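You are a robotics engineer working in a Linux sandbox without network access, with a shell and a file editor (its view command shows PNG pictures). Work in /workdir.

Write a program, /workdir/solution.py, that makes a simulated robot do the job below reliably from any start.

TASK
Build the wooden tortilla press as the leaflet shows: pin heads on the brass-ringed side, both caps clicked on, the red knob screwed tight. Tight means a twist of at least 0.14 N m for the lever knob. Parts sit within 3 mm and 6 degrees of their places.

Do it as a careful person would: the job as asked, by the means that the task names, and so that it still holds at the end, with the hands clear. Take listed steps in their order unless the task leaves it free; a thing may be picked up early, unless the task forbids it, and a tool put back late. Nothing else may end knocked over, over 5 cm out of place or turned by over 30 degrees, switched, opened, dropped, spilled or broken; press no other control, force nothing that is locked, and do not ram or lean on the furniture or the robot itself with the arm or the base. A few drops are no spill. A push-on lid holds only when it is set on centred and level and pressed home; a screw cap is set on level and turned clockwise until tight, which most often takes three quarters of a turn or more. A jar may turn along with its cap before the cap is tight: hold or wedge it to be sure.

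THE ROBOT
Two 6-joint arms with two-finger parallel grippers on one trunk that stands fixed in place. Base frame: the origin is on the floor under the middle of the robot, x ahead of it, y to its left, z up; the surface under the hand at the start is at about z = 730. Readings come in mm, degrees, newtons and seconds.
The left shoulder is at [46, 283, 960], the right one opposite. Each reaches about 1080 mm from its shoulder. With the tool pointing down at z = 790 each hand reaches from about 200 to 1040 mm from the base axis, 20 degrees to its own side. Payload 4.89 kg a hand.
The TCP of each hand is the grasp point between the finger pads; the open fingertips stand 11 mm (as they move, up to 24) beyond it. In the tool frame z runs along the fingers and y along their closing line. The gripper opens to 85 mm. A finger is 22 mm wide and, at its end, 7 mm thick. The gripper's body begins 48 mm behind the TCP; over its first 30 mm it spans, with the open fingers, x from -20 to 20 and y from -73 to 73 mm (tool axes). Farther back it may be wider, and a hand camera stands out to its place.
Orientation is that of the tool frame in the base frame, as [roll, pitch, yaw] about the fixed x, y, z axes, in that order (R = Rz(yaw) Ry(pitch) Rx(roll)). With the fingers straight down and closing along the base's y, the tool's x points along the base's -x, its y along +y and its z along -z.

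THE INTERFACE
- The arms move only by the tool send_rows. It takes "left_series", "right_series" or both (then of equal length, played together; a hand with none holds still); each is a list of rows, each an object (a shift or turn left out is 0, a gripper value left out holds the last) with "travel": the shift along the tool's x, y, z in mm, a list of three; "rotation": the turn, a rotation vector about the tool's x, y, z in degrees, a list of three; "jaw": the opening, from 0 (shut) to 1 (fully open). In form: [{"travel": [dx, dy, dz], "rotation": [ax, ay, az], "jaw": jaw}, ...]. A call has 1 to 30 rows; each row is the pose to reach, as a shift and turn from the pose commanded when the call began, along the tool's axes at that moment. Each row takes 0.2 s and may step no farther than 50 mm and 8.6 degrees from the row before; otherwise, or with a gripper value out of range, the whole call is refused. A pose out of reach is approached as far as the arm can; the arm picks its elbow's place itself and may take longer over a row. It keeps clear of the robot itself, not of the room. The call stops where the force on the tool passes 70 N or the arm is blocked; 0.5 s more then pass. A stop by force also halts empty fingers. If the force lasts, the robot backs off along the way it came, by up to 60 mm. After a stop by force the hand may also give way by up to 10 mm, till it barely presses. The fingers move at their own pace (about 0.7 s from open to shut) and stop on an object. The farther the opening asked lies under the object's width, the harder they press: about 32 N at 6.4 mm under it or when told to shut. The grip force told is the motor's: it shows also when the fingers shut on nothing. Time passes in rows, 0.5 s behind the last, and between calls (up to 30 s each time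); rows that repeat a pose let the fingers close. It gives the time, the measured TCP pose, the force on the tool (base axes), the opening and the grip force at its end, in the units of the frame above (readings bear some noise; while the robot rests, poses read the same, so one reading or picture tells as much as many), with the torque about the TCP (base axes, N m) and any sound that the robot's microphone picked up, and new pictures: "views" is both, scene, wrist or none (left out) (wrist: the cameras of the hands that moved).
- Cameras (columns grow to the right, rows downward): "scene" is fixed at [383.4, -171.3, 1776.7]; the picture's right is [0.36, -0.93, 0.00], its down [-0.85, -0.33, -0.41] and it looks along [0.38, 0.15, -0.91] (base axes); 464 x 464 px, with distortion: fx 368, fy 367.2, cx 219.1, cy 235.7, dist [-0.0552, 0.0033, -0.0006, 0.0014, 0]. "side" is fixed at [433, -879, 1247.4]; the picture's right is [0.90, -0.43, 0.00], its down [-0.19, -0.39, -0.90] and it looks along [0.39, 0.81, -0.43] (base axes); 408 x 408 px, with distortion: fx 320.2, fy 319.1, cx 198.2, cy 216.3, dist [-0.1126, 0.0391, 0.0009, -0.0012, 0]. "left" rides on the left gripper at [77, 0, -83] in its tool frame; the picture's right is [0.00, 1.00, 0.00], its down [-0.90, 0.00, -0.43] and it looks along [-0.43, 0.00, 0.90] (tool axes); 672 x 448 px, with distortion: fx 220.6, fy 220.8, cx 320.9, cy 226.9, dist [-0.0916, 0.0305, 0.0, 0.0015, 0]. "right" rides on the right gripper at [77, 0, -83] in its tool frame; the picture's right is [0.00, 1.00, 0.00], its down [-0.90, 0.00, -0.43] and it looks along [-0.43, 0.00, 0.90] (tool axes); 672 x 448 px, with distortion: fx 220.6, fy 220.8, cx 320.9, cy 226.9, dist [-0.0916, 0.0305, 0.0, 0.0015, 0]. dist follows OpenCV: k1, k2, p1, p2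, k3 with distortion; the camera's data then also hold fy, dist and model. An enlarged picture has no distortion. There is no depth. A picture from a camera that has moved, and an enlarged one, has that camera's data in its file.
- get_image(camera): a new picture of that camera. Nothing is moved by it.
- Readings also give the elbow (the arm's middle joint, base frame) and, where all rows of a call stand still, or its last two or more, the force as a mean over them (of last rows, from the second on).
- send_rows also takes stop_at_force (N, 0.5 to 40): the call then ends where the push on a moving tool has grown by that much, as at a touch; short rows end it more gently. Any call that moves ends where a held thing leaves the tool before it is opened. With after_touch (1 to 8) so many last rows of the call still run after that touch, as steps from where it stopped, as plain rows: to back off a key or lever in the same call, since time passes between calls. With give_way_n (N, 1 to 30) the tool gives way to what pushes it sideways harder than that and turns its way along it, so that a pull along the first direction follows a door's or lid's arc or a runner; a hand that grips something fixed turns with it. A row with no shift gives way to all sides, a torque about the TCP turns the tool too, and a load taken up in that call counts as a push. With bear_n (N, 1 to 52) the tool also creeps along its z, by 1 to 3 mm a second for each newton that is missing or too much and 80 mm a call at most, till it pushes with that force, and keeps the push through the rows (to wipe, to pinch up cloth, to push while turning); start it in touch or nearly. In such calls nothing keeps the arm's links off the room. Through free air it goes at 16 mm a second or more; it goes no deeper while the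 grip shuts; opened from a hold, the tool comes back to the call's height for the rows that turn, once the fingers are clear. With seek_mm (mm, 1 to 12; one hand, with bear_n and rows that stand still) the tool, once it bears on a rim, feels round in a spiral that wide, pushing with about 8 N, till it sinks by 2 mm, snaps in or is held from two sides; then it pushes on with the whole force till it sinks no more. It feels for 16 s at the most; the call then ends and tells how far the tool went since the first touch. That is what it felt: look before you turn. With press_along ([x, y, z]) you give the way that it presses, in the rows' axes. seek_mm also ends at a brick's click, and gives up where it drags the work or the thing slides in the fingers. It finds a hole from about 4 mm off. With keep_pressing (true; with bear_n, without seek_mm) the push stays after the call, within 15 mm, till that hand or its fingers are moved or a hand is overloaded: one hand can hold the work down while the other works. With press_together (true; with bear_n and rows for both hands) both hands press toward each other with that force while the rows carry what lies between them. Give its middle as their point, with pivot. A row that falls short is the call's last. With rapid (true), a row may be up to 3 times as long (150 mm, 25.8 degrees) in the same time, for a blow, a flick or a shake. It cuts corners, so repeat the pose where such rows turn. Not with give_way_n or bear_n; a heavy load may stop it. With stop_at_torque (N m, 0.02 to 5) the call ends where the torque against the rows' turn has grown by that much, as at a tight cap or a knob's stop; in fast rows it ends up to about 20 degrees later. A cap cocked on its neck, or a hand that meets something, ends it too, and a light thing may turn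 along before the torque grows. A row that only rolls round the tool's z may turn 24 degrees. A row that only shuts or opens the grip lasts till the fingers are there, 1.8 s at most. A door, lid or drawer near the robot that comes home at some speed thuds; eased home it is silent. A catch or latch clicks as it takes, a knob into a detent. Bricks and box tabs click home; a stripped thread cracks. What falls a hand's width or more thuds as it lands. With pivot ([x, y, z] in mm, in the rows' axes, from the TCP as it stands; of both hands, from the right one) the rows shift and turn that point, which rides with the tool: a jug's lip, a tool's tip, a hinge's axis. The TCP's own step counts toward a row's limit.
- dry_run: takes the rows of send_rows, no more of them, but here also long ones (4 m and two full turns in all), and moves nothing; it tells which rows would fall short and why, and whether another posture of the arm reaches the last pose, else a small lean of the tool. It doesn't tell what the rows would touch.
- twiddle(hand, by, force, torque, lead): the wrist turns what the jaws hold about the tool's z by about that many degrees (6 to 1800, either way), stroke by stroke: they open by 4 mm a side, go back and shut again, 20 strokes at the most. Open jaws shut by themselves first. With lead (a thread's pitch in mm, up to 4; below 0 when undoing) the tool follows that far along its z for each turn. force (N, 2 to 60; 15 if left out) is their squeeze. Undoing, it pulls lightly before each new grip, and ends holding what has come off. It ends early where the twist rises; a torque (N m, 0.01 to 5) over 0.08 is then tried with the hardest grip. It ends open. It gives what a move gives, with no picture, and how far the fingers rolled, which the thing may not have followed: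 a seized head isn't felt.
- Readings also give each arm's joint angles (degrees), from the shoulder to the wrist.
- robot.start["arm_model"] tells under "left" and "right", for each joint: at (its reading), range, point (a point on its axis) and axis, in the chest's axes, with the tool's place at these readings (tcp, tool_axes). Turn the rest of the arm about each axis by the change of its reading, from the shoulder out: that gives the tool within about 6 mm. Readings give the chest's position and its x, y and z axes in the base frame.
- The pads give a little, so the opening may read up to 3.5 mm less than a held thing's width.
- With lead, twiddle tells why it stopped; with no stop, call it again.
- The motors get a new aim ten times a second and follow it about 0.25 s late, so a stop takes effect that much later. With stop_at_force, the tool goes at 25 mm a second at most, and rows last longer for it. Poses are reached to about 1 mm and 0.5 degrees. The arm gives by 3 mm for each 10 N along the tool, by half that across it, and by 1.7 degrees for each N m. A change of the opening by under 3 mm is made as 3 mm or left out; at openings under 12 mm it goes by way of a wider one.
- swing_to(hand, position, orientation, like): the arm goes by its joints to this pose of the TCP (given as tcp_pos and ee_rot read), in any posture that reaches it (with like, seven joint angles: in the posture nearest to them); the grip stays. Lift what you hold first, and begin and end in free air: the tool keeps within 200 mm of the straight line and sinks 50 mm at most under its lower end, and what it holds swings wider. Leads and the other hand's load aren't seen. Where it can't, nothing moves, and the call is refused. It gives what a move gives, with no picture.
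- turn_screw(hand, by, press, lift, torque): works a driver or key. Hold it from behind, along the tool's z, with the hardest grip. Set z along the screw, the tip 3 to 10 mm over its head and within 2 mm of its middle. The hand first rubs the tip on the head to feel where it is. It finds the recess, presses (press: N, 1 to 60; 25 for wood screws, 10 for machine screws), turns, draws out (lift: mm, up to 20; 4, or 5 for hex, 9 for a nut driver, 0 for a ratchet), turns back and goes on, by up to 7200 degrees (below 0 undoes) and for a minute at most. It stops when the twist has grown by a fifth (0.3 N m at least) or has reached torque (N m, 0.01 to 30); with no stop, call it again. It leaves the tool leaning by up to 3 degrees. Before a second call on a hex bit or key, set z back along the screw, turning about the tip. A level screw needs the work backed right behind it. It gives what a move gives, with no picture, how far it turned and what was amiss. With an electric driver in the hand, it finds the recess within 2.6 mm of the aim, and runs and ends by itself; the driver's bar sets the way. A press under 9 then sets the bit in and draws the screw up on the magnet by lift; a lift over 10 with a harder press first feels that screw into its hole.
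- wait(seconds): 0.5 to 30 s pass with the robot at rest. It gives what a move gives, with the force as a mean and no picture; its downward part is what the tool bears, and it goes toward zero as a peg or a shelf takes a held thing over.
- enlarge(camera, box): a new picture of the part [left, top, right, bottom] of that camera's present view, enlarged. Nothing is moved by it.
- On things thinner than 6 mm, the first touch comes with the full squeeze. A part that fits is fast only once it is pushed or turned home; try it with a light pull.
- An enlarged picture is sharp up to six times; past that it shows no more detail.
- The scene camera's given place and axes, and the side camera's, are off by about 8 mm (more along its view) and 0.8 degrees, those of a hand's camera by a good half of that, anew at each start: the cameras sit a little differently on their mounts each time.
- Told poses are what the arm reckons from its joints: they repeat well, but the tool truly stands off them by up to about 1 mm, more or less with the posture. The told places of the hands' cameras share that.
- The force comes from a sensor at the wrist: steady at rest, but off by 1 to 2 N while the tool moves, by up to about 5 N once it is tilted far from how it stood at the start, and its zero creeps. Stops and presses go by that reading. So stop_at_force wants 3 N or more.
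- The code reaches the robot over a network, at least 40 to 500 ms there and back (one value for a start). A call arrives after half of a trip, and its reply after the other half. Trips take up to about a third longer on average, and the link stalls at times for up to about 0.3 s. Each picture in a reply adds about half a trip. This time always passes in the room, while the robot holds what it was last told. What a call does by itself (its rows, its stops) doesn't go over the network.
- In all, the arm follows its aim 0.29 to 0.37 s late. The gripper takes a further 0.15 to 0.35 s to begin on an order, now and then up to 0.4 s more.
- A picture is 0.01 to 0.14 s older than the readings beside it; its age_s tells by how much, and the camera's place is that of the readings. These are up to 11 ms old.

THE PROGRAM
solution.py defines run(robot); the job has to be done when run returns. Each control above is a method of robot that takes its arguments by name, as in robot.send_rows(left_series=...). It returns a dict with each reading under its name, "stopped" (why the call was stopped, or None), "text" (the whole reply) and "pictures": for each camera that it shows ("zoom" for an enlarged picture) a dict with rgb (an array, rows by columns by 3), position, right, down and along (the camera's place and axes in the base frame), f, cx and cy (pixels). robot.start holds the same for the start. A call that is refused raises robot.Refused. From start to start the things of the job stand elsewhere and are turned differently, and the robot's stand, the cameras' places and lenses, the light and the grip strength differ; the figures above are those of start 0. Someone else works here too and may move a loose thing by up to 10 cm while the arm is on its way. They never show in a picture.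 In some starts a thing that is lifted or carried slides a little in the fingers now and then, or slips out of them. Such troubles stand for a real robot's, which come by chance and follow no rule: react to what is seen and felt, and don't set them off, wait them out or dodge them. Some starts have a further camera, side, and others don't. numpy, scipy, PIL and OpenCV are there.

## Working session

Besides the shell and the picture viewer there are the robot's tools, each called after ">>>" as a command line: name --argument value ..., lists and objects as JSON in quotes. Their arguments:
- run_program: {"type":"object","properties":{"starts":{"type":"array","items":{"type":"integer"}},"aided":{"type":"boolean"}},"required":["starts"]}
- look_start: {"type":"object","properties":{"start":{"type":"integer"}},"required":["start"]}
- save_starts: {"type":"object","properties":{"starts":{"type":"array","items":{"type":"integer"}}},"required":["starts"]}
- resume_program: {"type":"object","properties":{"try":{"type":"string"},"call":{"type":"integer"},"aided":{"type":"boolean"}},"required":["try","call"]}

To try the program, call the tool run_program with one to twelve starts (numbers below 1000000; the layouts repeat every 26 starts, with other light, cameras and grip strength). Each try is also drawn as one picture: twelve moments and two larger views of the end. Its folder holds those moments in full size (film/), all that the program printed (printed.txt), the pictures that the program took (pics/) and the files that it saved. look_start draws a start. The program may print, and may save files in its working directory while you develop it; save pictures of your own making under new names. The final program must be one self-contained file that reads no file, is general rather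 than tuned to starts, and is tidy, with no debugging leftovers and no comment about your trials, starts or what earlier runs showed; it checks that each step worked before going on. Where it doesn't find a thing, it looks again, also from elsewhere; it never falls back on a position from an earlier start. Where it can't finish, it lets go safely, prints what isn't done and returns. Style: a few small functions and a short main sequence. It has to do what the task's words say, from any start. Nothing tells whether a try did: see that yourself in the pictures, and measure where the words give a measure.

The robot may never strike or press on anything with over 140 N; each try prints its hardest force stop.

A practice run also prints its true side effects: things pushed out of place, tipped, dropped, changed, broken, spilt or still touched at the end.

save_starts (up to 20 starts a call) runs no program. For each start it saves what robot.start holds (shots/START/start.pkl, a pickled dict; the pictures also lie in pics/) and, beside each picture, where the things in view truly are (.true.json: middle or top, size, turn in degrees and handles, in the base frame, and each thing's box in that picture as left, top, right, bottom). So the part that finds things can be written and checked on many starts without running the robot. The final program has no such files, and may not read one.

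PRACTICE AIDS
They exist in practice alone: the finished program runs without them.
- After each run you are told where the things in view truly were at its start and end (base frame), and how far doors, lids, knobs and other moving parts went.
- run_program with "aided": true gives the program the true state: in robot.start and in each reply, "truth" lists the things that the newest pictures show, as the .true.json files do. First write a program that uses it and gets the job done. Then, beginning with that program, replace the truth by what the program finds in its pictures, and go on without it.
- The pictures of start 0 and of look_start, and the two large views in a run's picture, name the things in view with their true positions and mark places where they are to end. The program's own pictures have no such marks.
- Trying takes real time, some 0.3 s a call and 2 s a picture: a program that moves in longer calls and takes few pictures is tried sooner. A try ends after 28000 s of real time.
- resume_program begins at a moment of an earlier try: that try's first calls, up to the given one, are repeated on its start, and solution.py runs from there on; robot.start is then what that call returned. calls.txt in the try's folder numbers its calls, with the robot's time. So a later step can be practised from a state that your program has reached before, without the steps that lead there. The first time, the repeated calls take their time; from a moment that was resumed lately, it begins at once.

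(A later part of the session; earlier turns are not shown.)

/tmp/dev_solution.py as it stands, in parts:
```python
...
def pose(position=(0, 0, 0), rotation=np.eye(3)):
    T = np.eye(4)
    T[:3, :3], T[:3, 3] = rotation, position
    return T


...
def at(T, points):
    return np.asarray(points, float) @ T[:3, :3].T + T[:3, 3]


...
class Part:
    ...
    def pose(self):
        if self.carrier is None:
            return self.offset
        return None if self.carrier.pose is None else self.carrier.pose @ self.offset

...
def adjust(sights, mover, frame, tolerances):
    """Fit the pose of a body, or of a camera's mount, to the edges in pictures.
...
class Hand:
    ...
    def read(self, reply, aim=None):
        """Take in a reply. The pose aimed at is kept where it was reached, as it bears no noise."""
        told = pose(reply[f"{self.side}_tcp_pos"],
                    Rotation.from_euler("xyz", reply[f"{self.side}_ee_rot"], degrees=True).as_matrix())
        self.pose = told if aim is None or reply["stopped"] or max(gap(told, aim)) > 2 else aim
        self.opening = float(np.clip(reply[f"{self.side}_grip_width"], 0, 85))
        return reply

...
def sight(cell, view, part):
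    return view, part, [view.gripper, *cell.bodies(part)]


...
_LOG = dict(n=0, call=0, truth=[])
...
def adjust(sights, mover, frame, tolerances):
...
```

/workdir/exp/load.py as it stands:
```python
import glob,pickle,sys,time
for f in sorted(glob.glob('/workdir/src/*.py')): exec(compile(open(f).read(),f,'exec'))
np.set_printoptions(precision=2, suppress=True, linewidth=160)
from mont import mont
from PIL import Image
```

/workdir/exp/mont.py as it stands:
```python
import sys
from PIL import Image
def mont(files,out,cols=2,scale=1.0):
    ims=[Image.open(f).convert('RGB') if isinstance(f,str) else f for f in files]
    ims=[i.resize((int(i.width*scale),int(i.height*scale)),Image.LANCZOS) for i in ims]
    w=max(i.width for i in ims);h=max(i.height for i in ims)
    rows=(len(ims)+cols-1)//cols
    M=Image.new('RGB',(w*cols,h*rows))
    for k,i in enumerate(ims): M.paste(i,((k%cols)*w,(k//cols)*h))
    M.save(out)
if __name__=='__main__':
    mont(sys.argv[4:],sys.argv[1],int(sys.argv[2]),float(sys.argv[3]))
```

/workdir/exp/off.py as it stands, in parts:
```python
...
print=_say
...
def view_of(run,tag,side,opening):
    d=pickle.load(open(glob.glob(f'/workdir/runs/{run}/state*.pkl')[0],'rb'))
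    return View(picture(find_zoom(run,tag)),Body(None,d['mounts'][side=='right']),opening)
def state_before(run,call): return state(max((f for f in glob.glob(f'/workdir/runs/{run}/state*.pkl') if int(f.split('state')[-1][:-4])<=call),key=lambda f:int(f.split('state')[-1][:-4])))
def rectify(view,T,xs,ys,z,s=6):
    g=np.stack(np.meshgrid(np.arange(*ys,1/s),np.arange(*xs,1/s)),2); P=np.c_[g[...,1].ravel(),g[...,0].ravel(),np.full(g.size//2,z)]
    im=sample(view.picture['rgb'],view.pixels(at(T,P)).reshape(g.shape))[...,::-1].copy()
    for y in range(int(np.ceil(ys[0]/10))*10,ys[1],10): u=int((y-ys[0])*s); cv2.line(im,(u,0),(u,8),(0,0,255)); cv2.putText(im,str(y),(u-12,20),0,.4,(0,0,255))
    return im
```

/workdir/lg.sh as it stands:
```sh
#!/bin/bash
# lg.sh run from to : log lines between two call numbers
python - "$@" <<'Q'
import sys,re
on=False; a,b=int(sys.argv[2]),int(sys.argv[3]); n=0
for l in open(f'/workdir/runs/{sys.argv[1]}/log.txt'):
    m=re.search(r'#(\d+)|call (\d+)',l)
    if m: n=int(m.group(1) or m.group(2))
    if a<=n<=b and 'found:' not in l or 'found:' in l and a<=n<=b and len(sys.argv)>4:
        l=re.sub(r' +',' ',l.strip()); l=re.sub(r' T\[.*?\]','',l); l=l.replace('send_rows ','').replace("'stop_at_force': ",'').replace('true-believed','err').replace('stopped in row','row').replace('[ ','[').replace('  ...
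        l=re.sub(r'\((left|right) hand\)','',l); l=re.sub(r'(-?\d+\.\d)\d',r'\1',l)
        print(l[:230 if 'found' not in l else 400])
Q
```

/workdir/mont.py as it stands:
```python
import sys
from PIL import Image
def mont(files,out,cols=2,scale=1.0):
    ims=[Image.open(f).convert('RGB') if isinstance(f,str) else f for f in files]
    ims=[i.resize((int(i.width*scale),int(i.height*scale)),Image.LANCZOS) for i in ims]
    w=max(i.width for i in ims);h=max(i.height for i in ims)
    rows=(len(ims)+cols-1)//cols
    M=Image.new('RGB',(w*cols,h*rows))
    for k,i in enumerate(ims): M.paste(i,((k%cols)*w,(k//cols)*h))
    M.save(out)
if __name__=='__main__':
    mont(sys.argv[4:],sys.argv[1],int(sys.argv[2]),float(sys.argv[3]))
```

View /workdir/v/a.png

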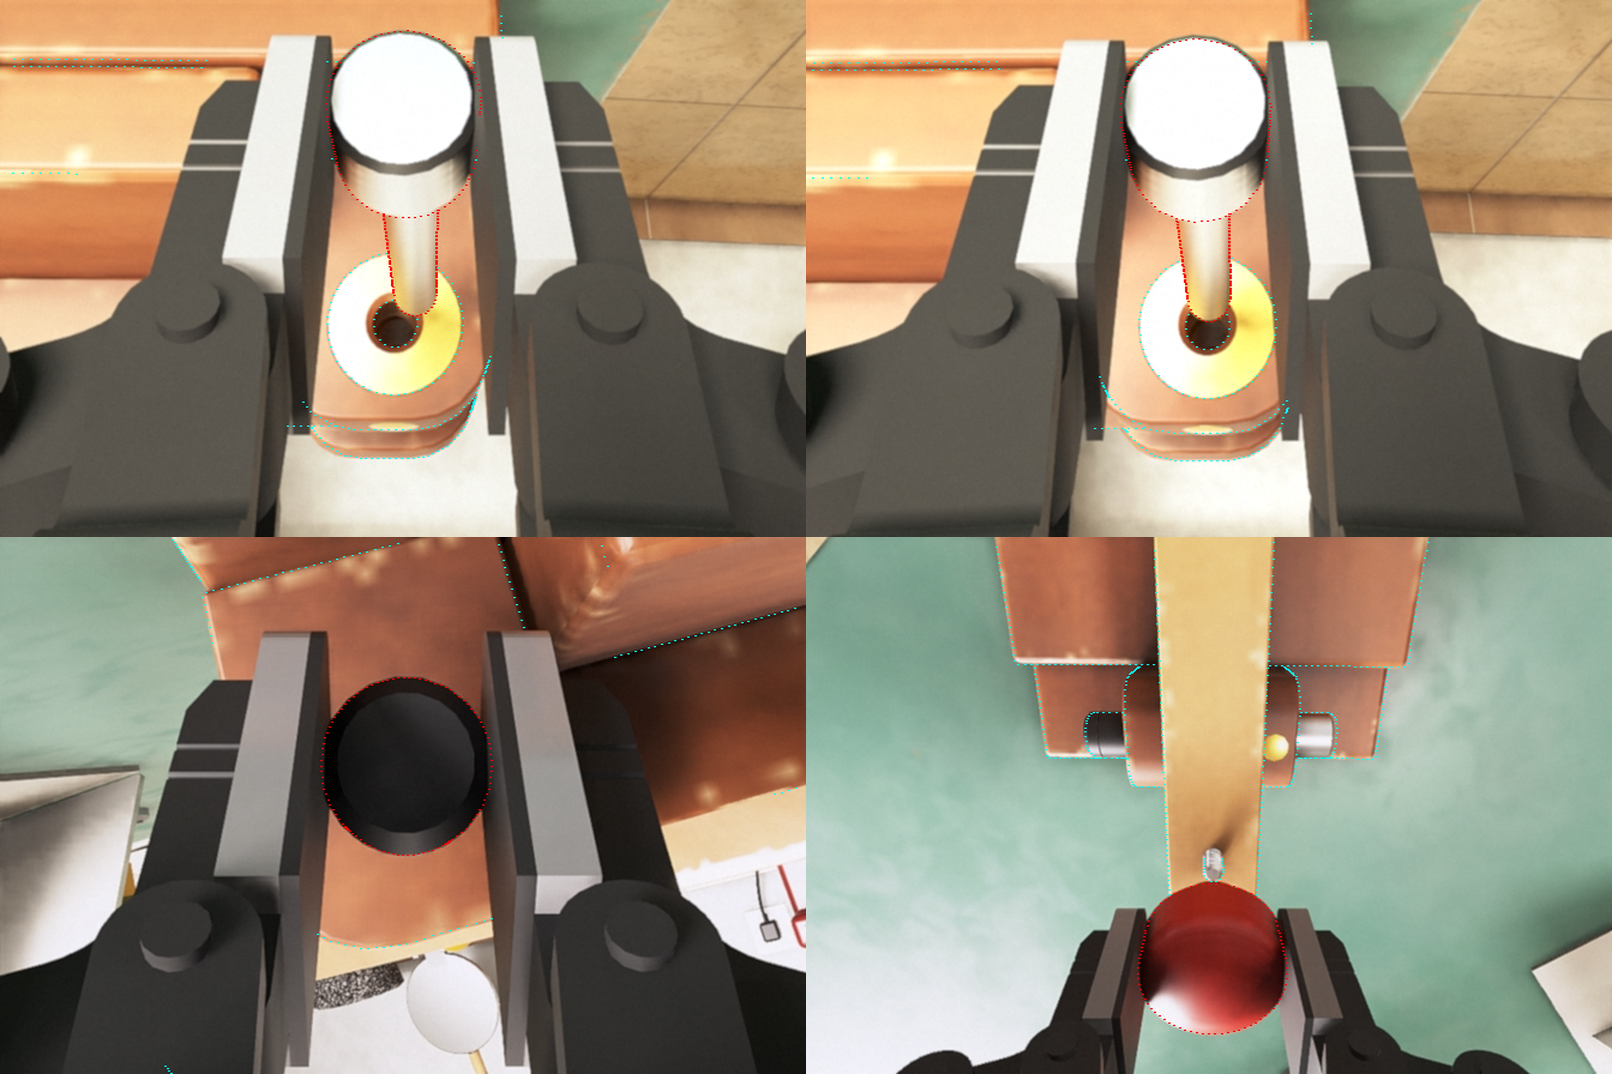

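```bash
cd /workdir && cat > /tmp/a.py <<'E'
exec(open('/workdir/exp/off.py').read())
ims=[]
for run,tag,side,c in (('020_start1','o003','left',41),('020_start7','o003','left',45),('020_start6','o004','left',60)):
    L=[l for l in open(f'runs/{run}/log.txt')]
    i=next(i for i,l in enumerate(L) if 'measured lid ' in l); tag=L[i-1].split()[1]; side=[l for l in L[:i] if ' take [' in l][-1].split('[')[1].split()[0]
    c=int([l for l in L[:i] if 'checkpoint' in l][-1].split()[-1])
    cell=state_before(run,c); lid=cell.parts[1]
    v=view_of(run,tag,side,46)
    _LOG['on']=False
    for k in range(2):
        s=adjust([sight(cell,v,lid)],lid,pose(at(lid.pose,lid.shape.centre)),(3,3,1.5,.05,.05,1))
    print(run,tag,s,lid.pose[:3,3])
    ims.append(rectify(v,lid.pose,(-20,20),(-90,125),48,6))
cv2.imwrite('v/a.png',np.vstack(ims))
E
python /tmp/a.py; ./lg.sh 020_start8 38 53
```

```text
== checkpoint lay_on lid call 40
>> #40 take [left cost 0.7 grip 0.0 to [712.6 -110.4 756.9]] lid
fit o003 f384 lid sup 0.9 [1.9 -0.8 -0.2 -0.0 -0. -0.0]
measured lid err [0.3 0.6 0.2] t0
#47 {8} l p[885.1 144. 778.5] F[1.2 0.6 -0.3] w46.3
>> #50 aim left
fit o004 f293 lid sup 0.5 [0.1 0.9 -0.5 -0. -0.1 0.1]
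fit o004 f293 lid sup 0.6 [-0.4 -0.7 -1.7 0.0 0.1 -0.0]
held lid err [-52. -16. -0.1] t0 -> [-52.9 -16.2 0.4] t0
fit o004 f293 base sup 0.0 [2.1 0.4 -0.2 0. -0. 0.4]
Setback: the base is not where it was
>> #52 let_go
>> #53 set_down leftTraceback (most recent call last):
  File "/tmp/a.py", line 5, in <module>
    i=next(i for i,l in enumerate(L) if 'measured lid ' in l); tag=L[i-1].split()[1]; side=[l for l in L[:i] if ' take [' in l][-1].split('[')[1].split()[0]
                                                                                           ~~~~~~~~~~~~~~~~~~~~~~~~~~~~~~~~~~~~^^^^
IndexError: list index out of range
```

```bash
cd /workdir && ./lg.sh 020_start8 20 85 x | cut -c1-250; sed -n '44,56p' runs/020_start8/calls.txt; ls runs/020_start8/film | head -20; python mont.py v/a.png 2 1 runs/020_start8/o003.png runs/020_start8/o004.png runs/020_start8/o005.png runs/020_start8/o006.png
```

```text
>> #28 slide_base
>> #28 take [right cost 0.0 grip 0.0 to [711.8 -109.6 728.8]] base
fit o001 f419 base sup 0.8 [-1.3 1.0 -0.7 -0.0 0.0 0.1]
fit o001 f419 base sup 0.7 [1.3 -0.9 -0.4 0.0 0. 0.1]
measured base err [1.1 -0.7 0.2] t0
#33 {8} r p[708.5 -88.2 842.8] F[-0.4 0.1 0.3] w79.3
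#35 {20} r p[612.9 -140.3 842.3] F[1.1 3.7 1.5] w63.2
>> #37 inspect
fit o002 f374 base sup 0.9 [0.9 0.5 -1.0 -0.0 -0.0 -0.2]
fit o002 f374 base sup 0.7 [-0.9 0.0 -0.3 0.0 0.0 -0.1]
measured base err [1.3 -0.6 0.5] t0
== checkpoint lay_on lid call 40
>> #40 take [left cost 0.7 grip 0.0 to [712.6 -110.4 756.9]] lid
fit o003 f384 lid sup 0.9 [1.9 -0.8 -0.2 -0.0 -0. -0.0]
measured lid err [0.3 0.6 0.2] t0
#47 {8} l p[885.1 144. 778.5] F[1.2 0.6 -0.3] w46.3
>> #50 aim left
fit o004 f293 lid sup 0.5 [0.1 0.9 -0.5 -0. -0.1 0.1]
fit o004 f293 lid sup 0.6 [-0.4 -0.7 -1.7 0.0 0.1 -0.0]
held lid err [-52. -16. -0.1] t0 -> [-52.9 -16.2 0.4] t0
fit o004 f293 base sup 0.0 [2.1 0.4 -0.2 0. -0. 0.4]
Setback: the base is not where it was
>> #52 let_go
>> #53 set_down left
#56 {12} l p[885.2 144.2 779.5] F[0.1 0.3 -5.4] w29.9
>> #61 take_stock
== checkpoint survey call 61
found: base [1.4 0.7 1.5] t0; lid [3.2 0.6 -0.] t0; lid pin [1.7 -0.4 0.] t94; lid cap [2.9 -1.7 -0.5] t0; block [3.8 -0.5 -0.] t0; lever [2. -1.8 -0.] t0; lever pin [1.7 -0.3 0.] t94; lever cap [3.8 0.2 -0.5] t0; knob [4.6 -0.2 -0.3] t0;
>> #75 slide_base
>> #75 inspect
fit o005 f376 base sup 0.9 [-0.9 0.6 -0.9 -0.0 0.0 0.4]
fit o005 f376 base sup 0.6 [1.0 -0.0 -0.3 0.0 0.0 0.4]
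measured base err [1.1 -0.3 0.5] t0
== checkpoint lay_on lid call 79
>> #79 take [left cost 4.2 grip 0.8 to [712.9 -110.6 757.0]] lid
fit o006 f388 lid sup 1.0 [2.0 -1.2 -0.3 -0.0 -0. -0.1]
measured lid err [0.8 0.8 0.3] t0
44 104.6 s wait
45 104.7 s enlarge
46 105.9 s send_rows
47 110.9 s send_rows
48 113.0 s send_rows
49 120.1 s send_rows
50 121.1 s send_rows
51 122.2 s wait
52 122.3 s enlarge
53 124.0 s send_rows
54 131.0 s send_rows
55 132.2 s send_rows
56 134.8 s send_rows
00_0s.png
01_26s.png
02_87s.png
03_113s.png
04_167s.png
05_211s.png
06_311s.png
07_401s.png
08_549s.png
09_676s.png
10_888s.png
11_979s.png
```

View /workdir/v/a.png

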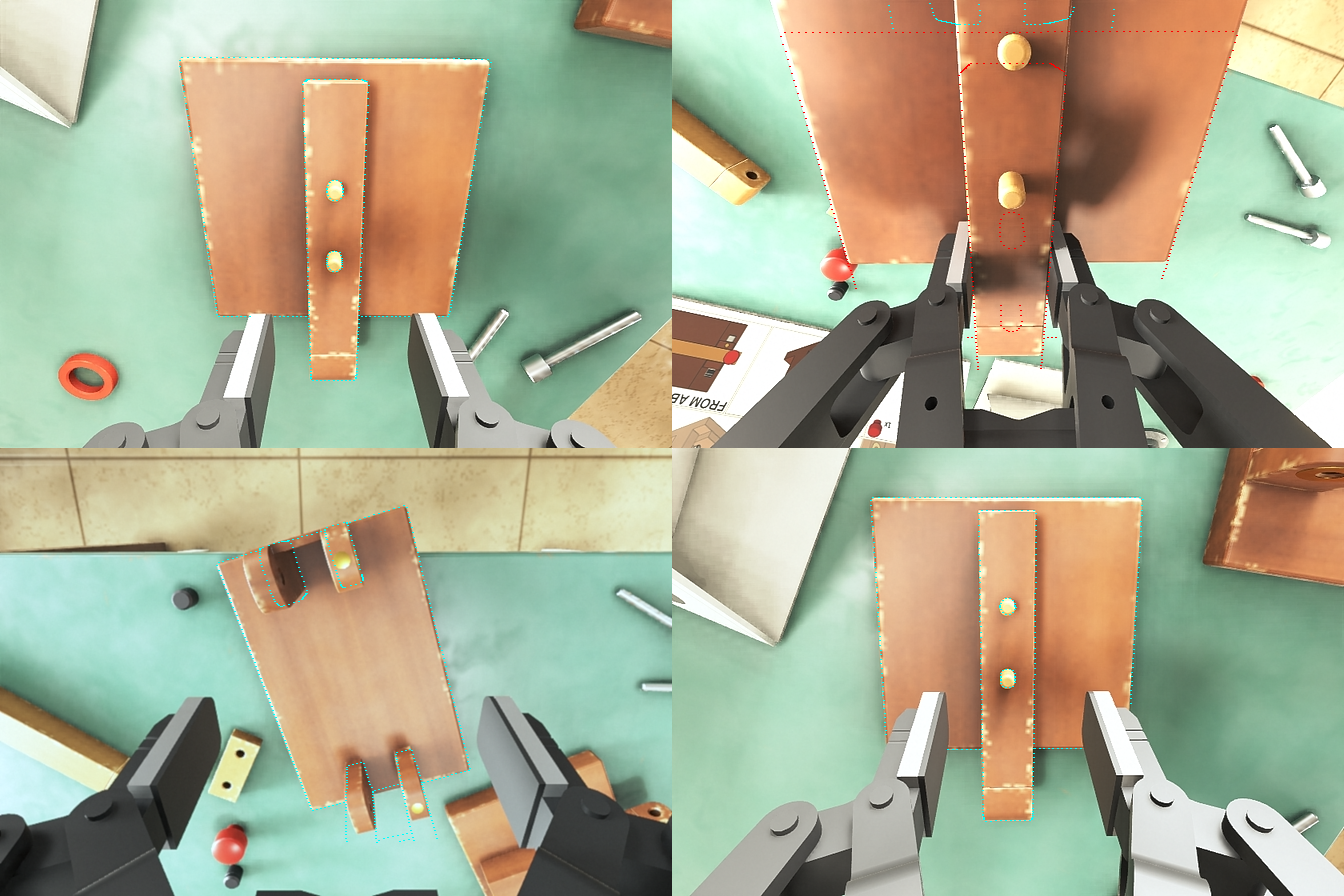

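```bash
cd /workdir && cat > /tmp/a.py <<'E'
exec(open('/workdir/exp/off.py').read())
ims=[]
for run in ('020_start1','020_start7','020_start6','020_start8'):
    L=[l for l in open(f'runs/{run}/log.txt')]
    i=next(i for i,l in enumerate(L) if 'measured lid ' in l); tag=L[i-1].split()[1]; side=[l for l in L[:i] if ' take ' in l][-1].split('[')[1].split()[0]
    c=int([l for l in L[:i] if 'checkpoint' in l][-1].split()[-1])
    cell=state_before(run,c); lid=cell.parts[1]
    v=view_of(run,tag,side,46)
    _LOG['on']=False
    for k in range(2):
        s=adjust([sight(cell,v,lid)],lid,pose(at(lid.pose,lid.shape.centre)),(3,3,1.5,.05,.05,1))
    print(run,tag,s,lid.pose[:3,3])
    ims.append(rectify(v,lid.pose,(-20,20),(-90,125),48,6))
cv2.imwrite('v/a.png',np.vstack(ims))
E
python /tmp/a.py
```

```text
020_start1 o003 0.9942954605619624 [915.68 210.98 730.12]
020_start7 o003 0.9817431600154803 [857.24 152.16 729.92]
020_start6 o003 0.9575284193880634 [945.53  89.85 730.31]
020_start8 o003 0.9946231540974814 [886.78 140.18 729.38]
```

View /workdir/v/a.png

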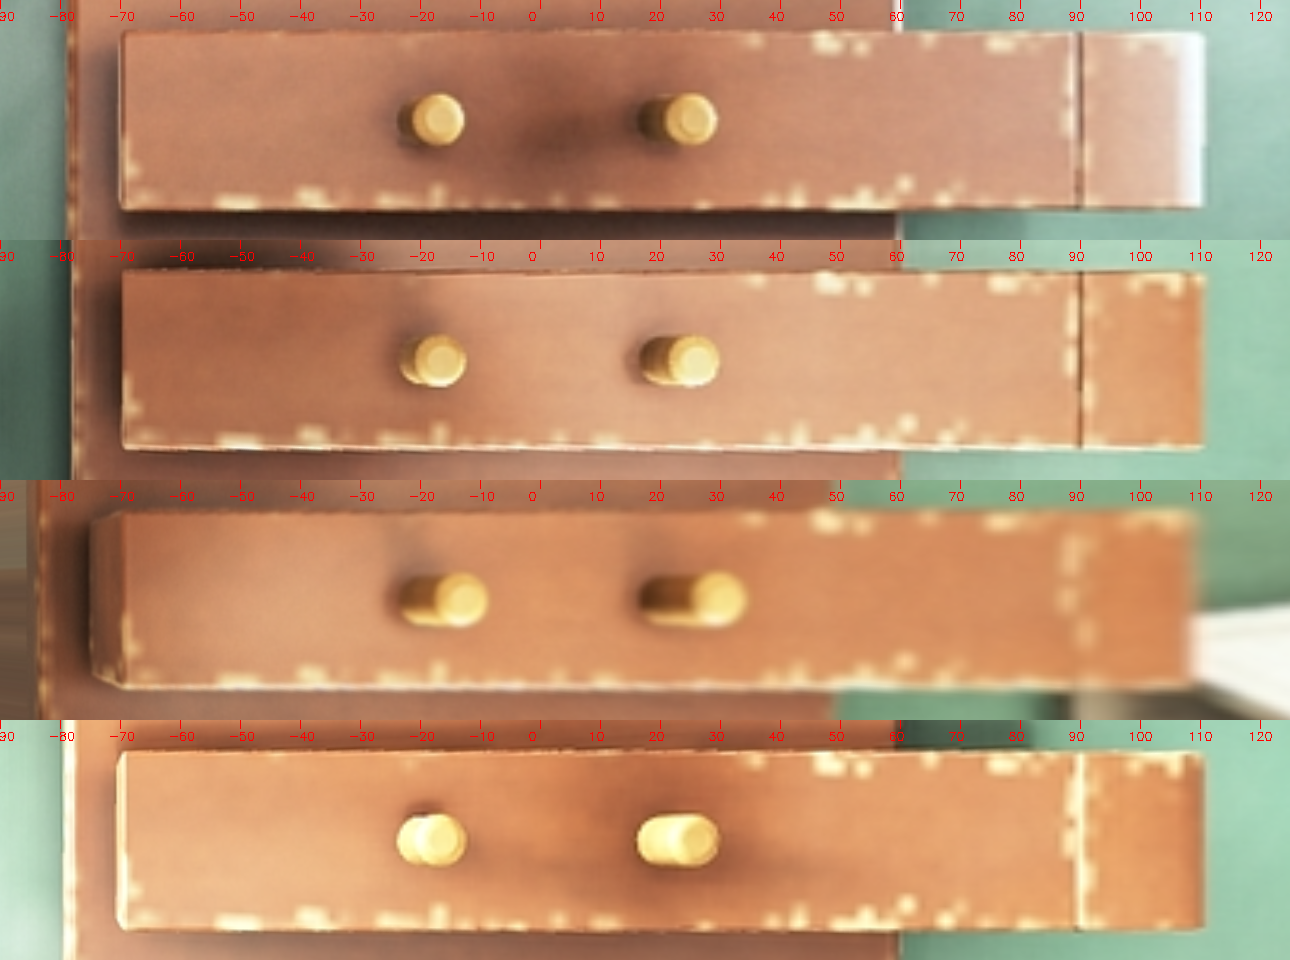

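```bash
cd /workdir && for r in 018_start0 018_start3 018_start5 020_start4 020_start7 020_start8; do echo $r; a=$(grep "checkpoint start_knob" runs/$r/log.txt | tail -1 | awk '{print $NF}'); ./lg.sh $r $a 1000 | grep -v "fit o\|>> \|==" | sed -n '3,16p' | cut -c1-210 | grep -v "Setback\|measured base"; done
```

```text
018_start0
measured knob err [-1.3 -0.2 -0.1] t0
#261 {} r p[789.1 -216.8 815.5] F[0.1 1.5 -0.1] w50.4 hardest press of base, trunk or arm so far: 59 N
#262 {8} r p[789. -216.8 764.9] F[0.6 1.1 0.9] w50.4 hardest press of base, trunk or arm so far: 59 N
#263 {} r p[789. -216.8 765.] F[0.8 0.9 0.6] w33.6 hardest press of base, trunk or arm so far: 59 N
#264 {} r p[840.3 -85.7 911.6] F[0.2 0.2 -0.1] w33.6 hardest press of base, trunk or arm so far: 59 N
held knob err [-1.2 0.3 0.9] t1 -> [-1.7 0.1 0.7] t1
#267 {} r p[840.4 -87.1 912.1] F[0.3 0.6 -0.1] w33.6 hardest press of base, trunk or arm so far: 59 N
#268 {} r p[840.8 -87.4 912.1] F[0. 0.2 -0.1] w33.6 hardest press of base, trunk or arm so far: 59 N
#269 {} r p[841.8 -87. 912.1] F[1. 0.6 0.2] w33.6 hardest press of base, trunk or arm so far: 59 N
#270 {5} r p[842.2 -87.3 886.4] F[0. 1.3 1.8] w33.6 hardest press of base, trunk or arm so far: 59 N / row 15 : touch
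#271 {'bear_n': 6} r p[841.8 -87.4 884.8] F[-0.2 -0.1 3.5] w33.6 hardest press of base, trunk or arm so far: 59 N
#272 {} r p[841.7 -87.3 885.] F[0.4 0.5 0.] w40.5 hardest press of base, trunk or arm so far: 59 N
#273 {} r p[841.6 -87.1 931.7] F[0.2 0.3 -0.3] w40.5 hardest press of base, trunk or arm so far: 59 N
#274 {} l p[500. 429.7 1019.9] F[0.6 -0.6 0.4] w0.0 hardest press of base, trunk or arm so far: 59 N
018_start3
held knob err [0.6 0.2 1.6] t1 -> [0.6 0.9 1.3] t1
#211 {5} r p[862. -165.6 885.2] F[-1. -0.3 2.3] w33.7 row 15 : touch
#212 {'bear_n': 6} r p[861.7 -165.5 883.9] F[-1.2 -0.8 5.3] w33.7
measured knob err [0.6 0.7 2.] t0 off seat [0.4 -0.5 3.6 -0.0 0.0 -66.4]
#221 {8} r p[860.5 -166. 885.6] F[-0.3 -0.3 1.] w50.3
#223 {8} r p[861. -166.2 884.5] F[0.8 1.1 5.1] w33.7
#224 twiddle {'hand': 'right', 'by': 720, 'force': 15, 'torque': 0.2, 'lead': 1.0} r p[860.7 -166.8 883.6] F[0.3 -0.4 0.6] w50.0 fingers rolled: 720.0 / strokes: 6
#225 {8} r p[861.5 -167.3 882.8] F[0. -0.6 1.5] w50.0
#226 twiddle {'hand': 'right', 'by': 720, 'force': 15, 'torque': 0.2, 'lead': 1.0} r p[861.7 -167.9 880.3] F[-0.3 -0.7 0.6] w49.6 fingers rolled: 720.0 / strokes: 6
#227 {8} r p[860.5 -167.6 882.4] F[-0.2 -0.5 0.3] w49.6
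#228 twiddle {'hand': 'right', 'by': 720, 'force': 15, 'torque': 0.2, 'lead': 1.0} r p[861.1 -168.7 881.7] F[-0.5 -0.3 1.7] w50.0 fingers rolled: 373.0 / strokes: 5 / stopped: the twist at the wrist rose to the
measured knob err [0.4 1.1 1.3] t0 off seat [2.7 -0.5 -0.6 -0. 0. -0.6]
018_start5
held knob err [-0.5 -1.3 2.] t0 -> [-1.1 -0.8 1.7] t0
held knob err [-0.8 -0.8 1.8] t0 -> [-0.9 -0.8 2.] t0
#236 {5} r p[853.7 -131.7 888.] F[-2.3 -0.4 -0.6] w33.6 row 15 : touch
#237 {'bear_n': 6} r p[854.2 -131.6 883.3] F[-1.7 -0.4 6.] w33.6
measured knob err [-1.1 -0.9 2.9] t0 off seat [0.9 1.8 2.1 -0.0 -0.1 -109.1]
#246 {8} r p[854.9 -132.3 884.7] F[-0.5 0. 0.6] w49.9
#248 {8} r p[854.2 -130.4 884.5] F[1.4 -1.1 3.4] w33.6
#249 twiddle {'hand': 'right', 'by': 720, 'force': 15, 'torque': 0.2, 'lead': 1.0} r p[853.2 -129.2 883.8] F[-0.4 -0.5 0.6] w49.6 fingers rolled: 720.0 / strokes: 6
#250 {8} r p[854.3 -129. 882.7] F[-0.5 -0.5 0.5] w49.6
#251 twiddle {'hand': 'right', 'by': 720, 'force': 15, 'torque': 0.2, 'lead': 1.0} r p[854.4 -128.8 881.4] F[-0.5 -0.4 0.4] w50.4 fingers rolled: 720.0 / strokes: 6
#252 {8} r p[854. -129.6 883.2] F[-0.1 -0.2 0.3] w50.4
#253 twiddle {'hand': 'right', 'by': 720, 'force': 15, 'torque': 0.2, 'lead': 1.0} r p[854.7 -129.1 881.7] F[-0.3 -0.2 0.3] w49.6 fingers rolled: 381.0 / strokes: 5 / stopped: the twist at the wrist rose to the
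measured knob err [-0.6 -1.2 1.4] t0 off seat [-2.3 1.6 -1.3 -0. 0. -0.5]
020_start4
held knob err [0.5 1.9 0.8] t0 -> [0.4 1.5 1.] t0
#288 {5} r p[697.3 -27.3 886.6] F[0.4 -0.1 1.6] w33.1 row 15 : touch
#289 {'bear_n': 6} r p[696.8 -27.5 885.4] F[0.3 0.4 4.2] w33.1
measured knob err [-0.3 0. 0.2] t0 off seat [1.3 -0.5 5.1 0.3 -0.1 111.5]
#301 {8} l p[697.4 -26.5 887.2] F[-0.2 0.1 1.] w50.4
#303 {8} l p[696.6 -27.7 886.2] F[-1.4 0.7 6.9] w33.6
#304 twiddle {'hand': 'left', 'by': 720, 'force': 15, 'torque': 0.2, 'lead': 1.0} l p[695.9 -27. 886.4] F[-0.3 -0.1 0.9] w49.9 fingers rolled: 720.0 / strokes: 5
#305 {8} l p[696.5 -28.4 882.7] F[0.1 0.3 0.4] w49.9
#306 twiddle {'hand': 'left', 'by': 720, 'force': 15, 'torque': 0.2, 'lead': 1.0} l p[695.7 -28.9 881.8] F[0. 0.3 0.5] w49.6 fingers rolled: 720.0 / strokes: 5
#307 {8} l p[696.2 -28.3 882.8] F[0. 0.1 0.5] w49.6
#308 twiddle {'hand': 'left', 'by': 720, 'force': 15, 'torque': 0.2, 'lead': 1.0} l p[696.4 -28.8 882.7] F[0.4 0.2 0.6] w49.9 fingers rolled: 396.0 / strokes: 5 / stopped: the twist at the wrist rose to the tor
020_start7
held knob err [-0.5 0.8 1.4] t0 -> [-0.2 0.5 1.1] t0
held knob err [-0.2 0.4 1.] t0 -> [-0.1 0.4 1.1] t0
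held knob err [-0.6 -0. 1.6] t2 -> [-0.6 -0.1 1.5] t2
#273 {5} r p[845.8 -111.5 886.3] F[-1.3 -0.1 0.9] w33.5 row 15 : touch
#274 {'bear_n': 6} r p[846. -111.9 884.2] F[-1. 0.2 4.7] w33.5
measured knob err [-1.3 1.1 2.3] t0 off seat [0.4 0.0 2.1 -0.8 -2.4 -52.7]
#285 {8} r p[846. -111.5 884.3] F[-0.2 -0.1 0.5] w50.3
#287 {8} r p[845.3 -111.7 883.9] F[1.6 0.2 3.1] w33.5
#288 twiddle {'hand': 'right', 'by': 720, 'force': 15, 'torque': 0.2, 'lead': 1.0} r p[845.8 -111.7 884.8] F[-0.7 -0.3 0.1] w49.1 fingers rolled: 720.0 / strokes: 5
#289 {8} r p[845.9 -111.6 882.7] F[-0.9 -0.2 0.2] w49.1
#290 twiddle {'hand': 'right', 'by': 720, 'force': 15, 'torque': 0.2, 'lead': 1.0} r p[845.5 -112.6 882.] F[-0.2 0. 0.3] w49.1 fingers rolled: 720.0 / strokes: 5
#291 {8} r p[845.4 -112.6 882.9] F[-0.5 0.1 0.3] w49.1
#292 twiddle {'hand': 'right', 'by': 720, 'force': 15, 'torque': 0.2, 'lead': 1.0} r p[845.3 -113.3 882.8] F[-0.5 0.2 0.2] w49.9 fingers rolled: 394.0 / strokes: 5 / stopped: the twist at the wrist rose to the 
020_start8
held knob err [1.2 -1. 0.4] t0 -> [-0.7 -0.5 1.9] t0
held knob err [-0.5 -0.5 2.5] t2 -> [-0.5 -0.5 2.5] t2
#303 {5} r p[846. -74.2 892.2] F[-0.4 -0.6 1.9] w33.5 row 13 : touch
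#306 {5} r p[848. -74.5 891.8] F[-0.2 -0.4 1.7] w33.5 row 5 : touch
#309 {5} r p[843.8 -74.2 886.6] F[-0.8 -0.9 1.8] w33.5 row 7 : touch
#310 {'bear_n': 6} r p[843.6 -74.3 884.8] F[-1.4 -0.9 6.] w33.5
```

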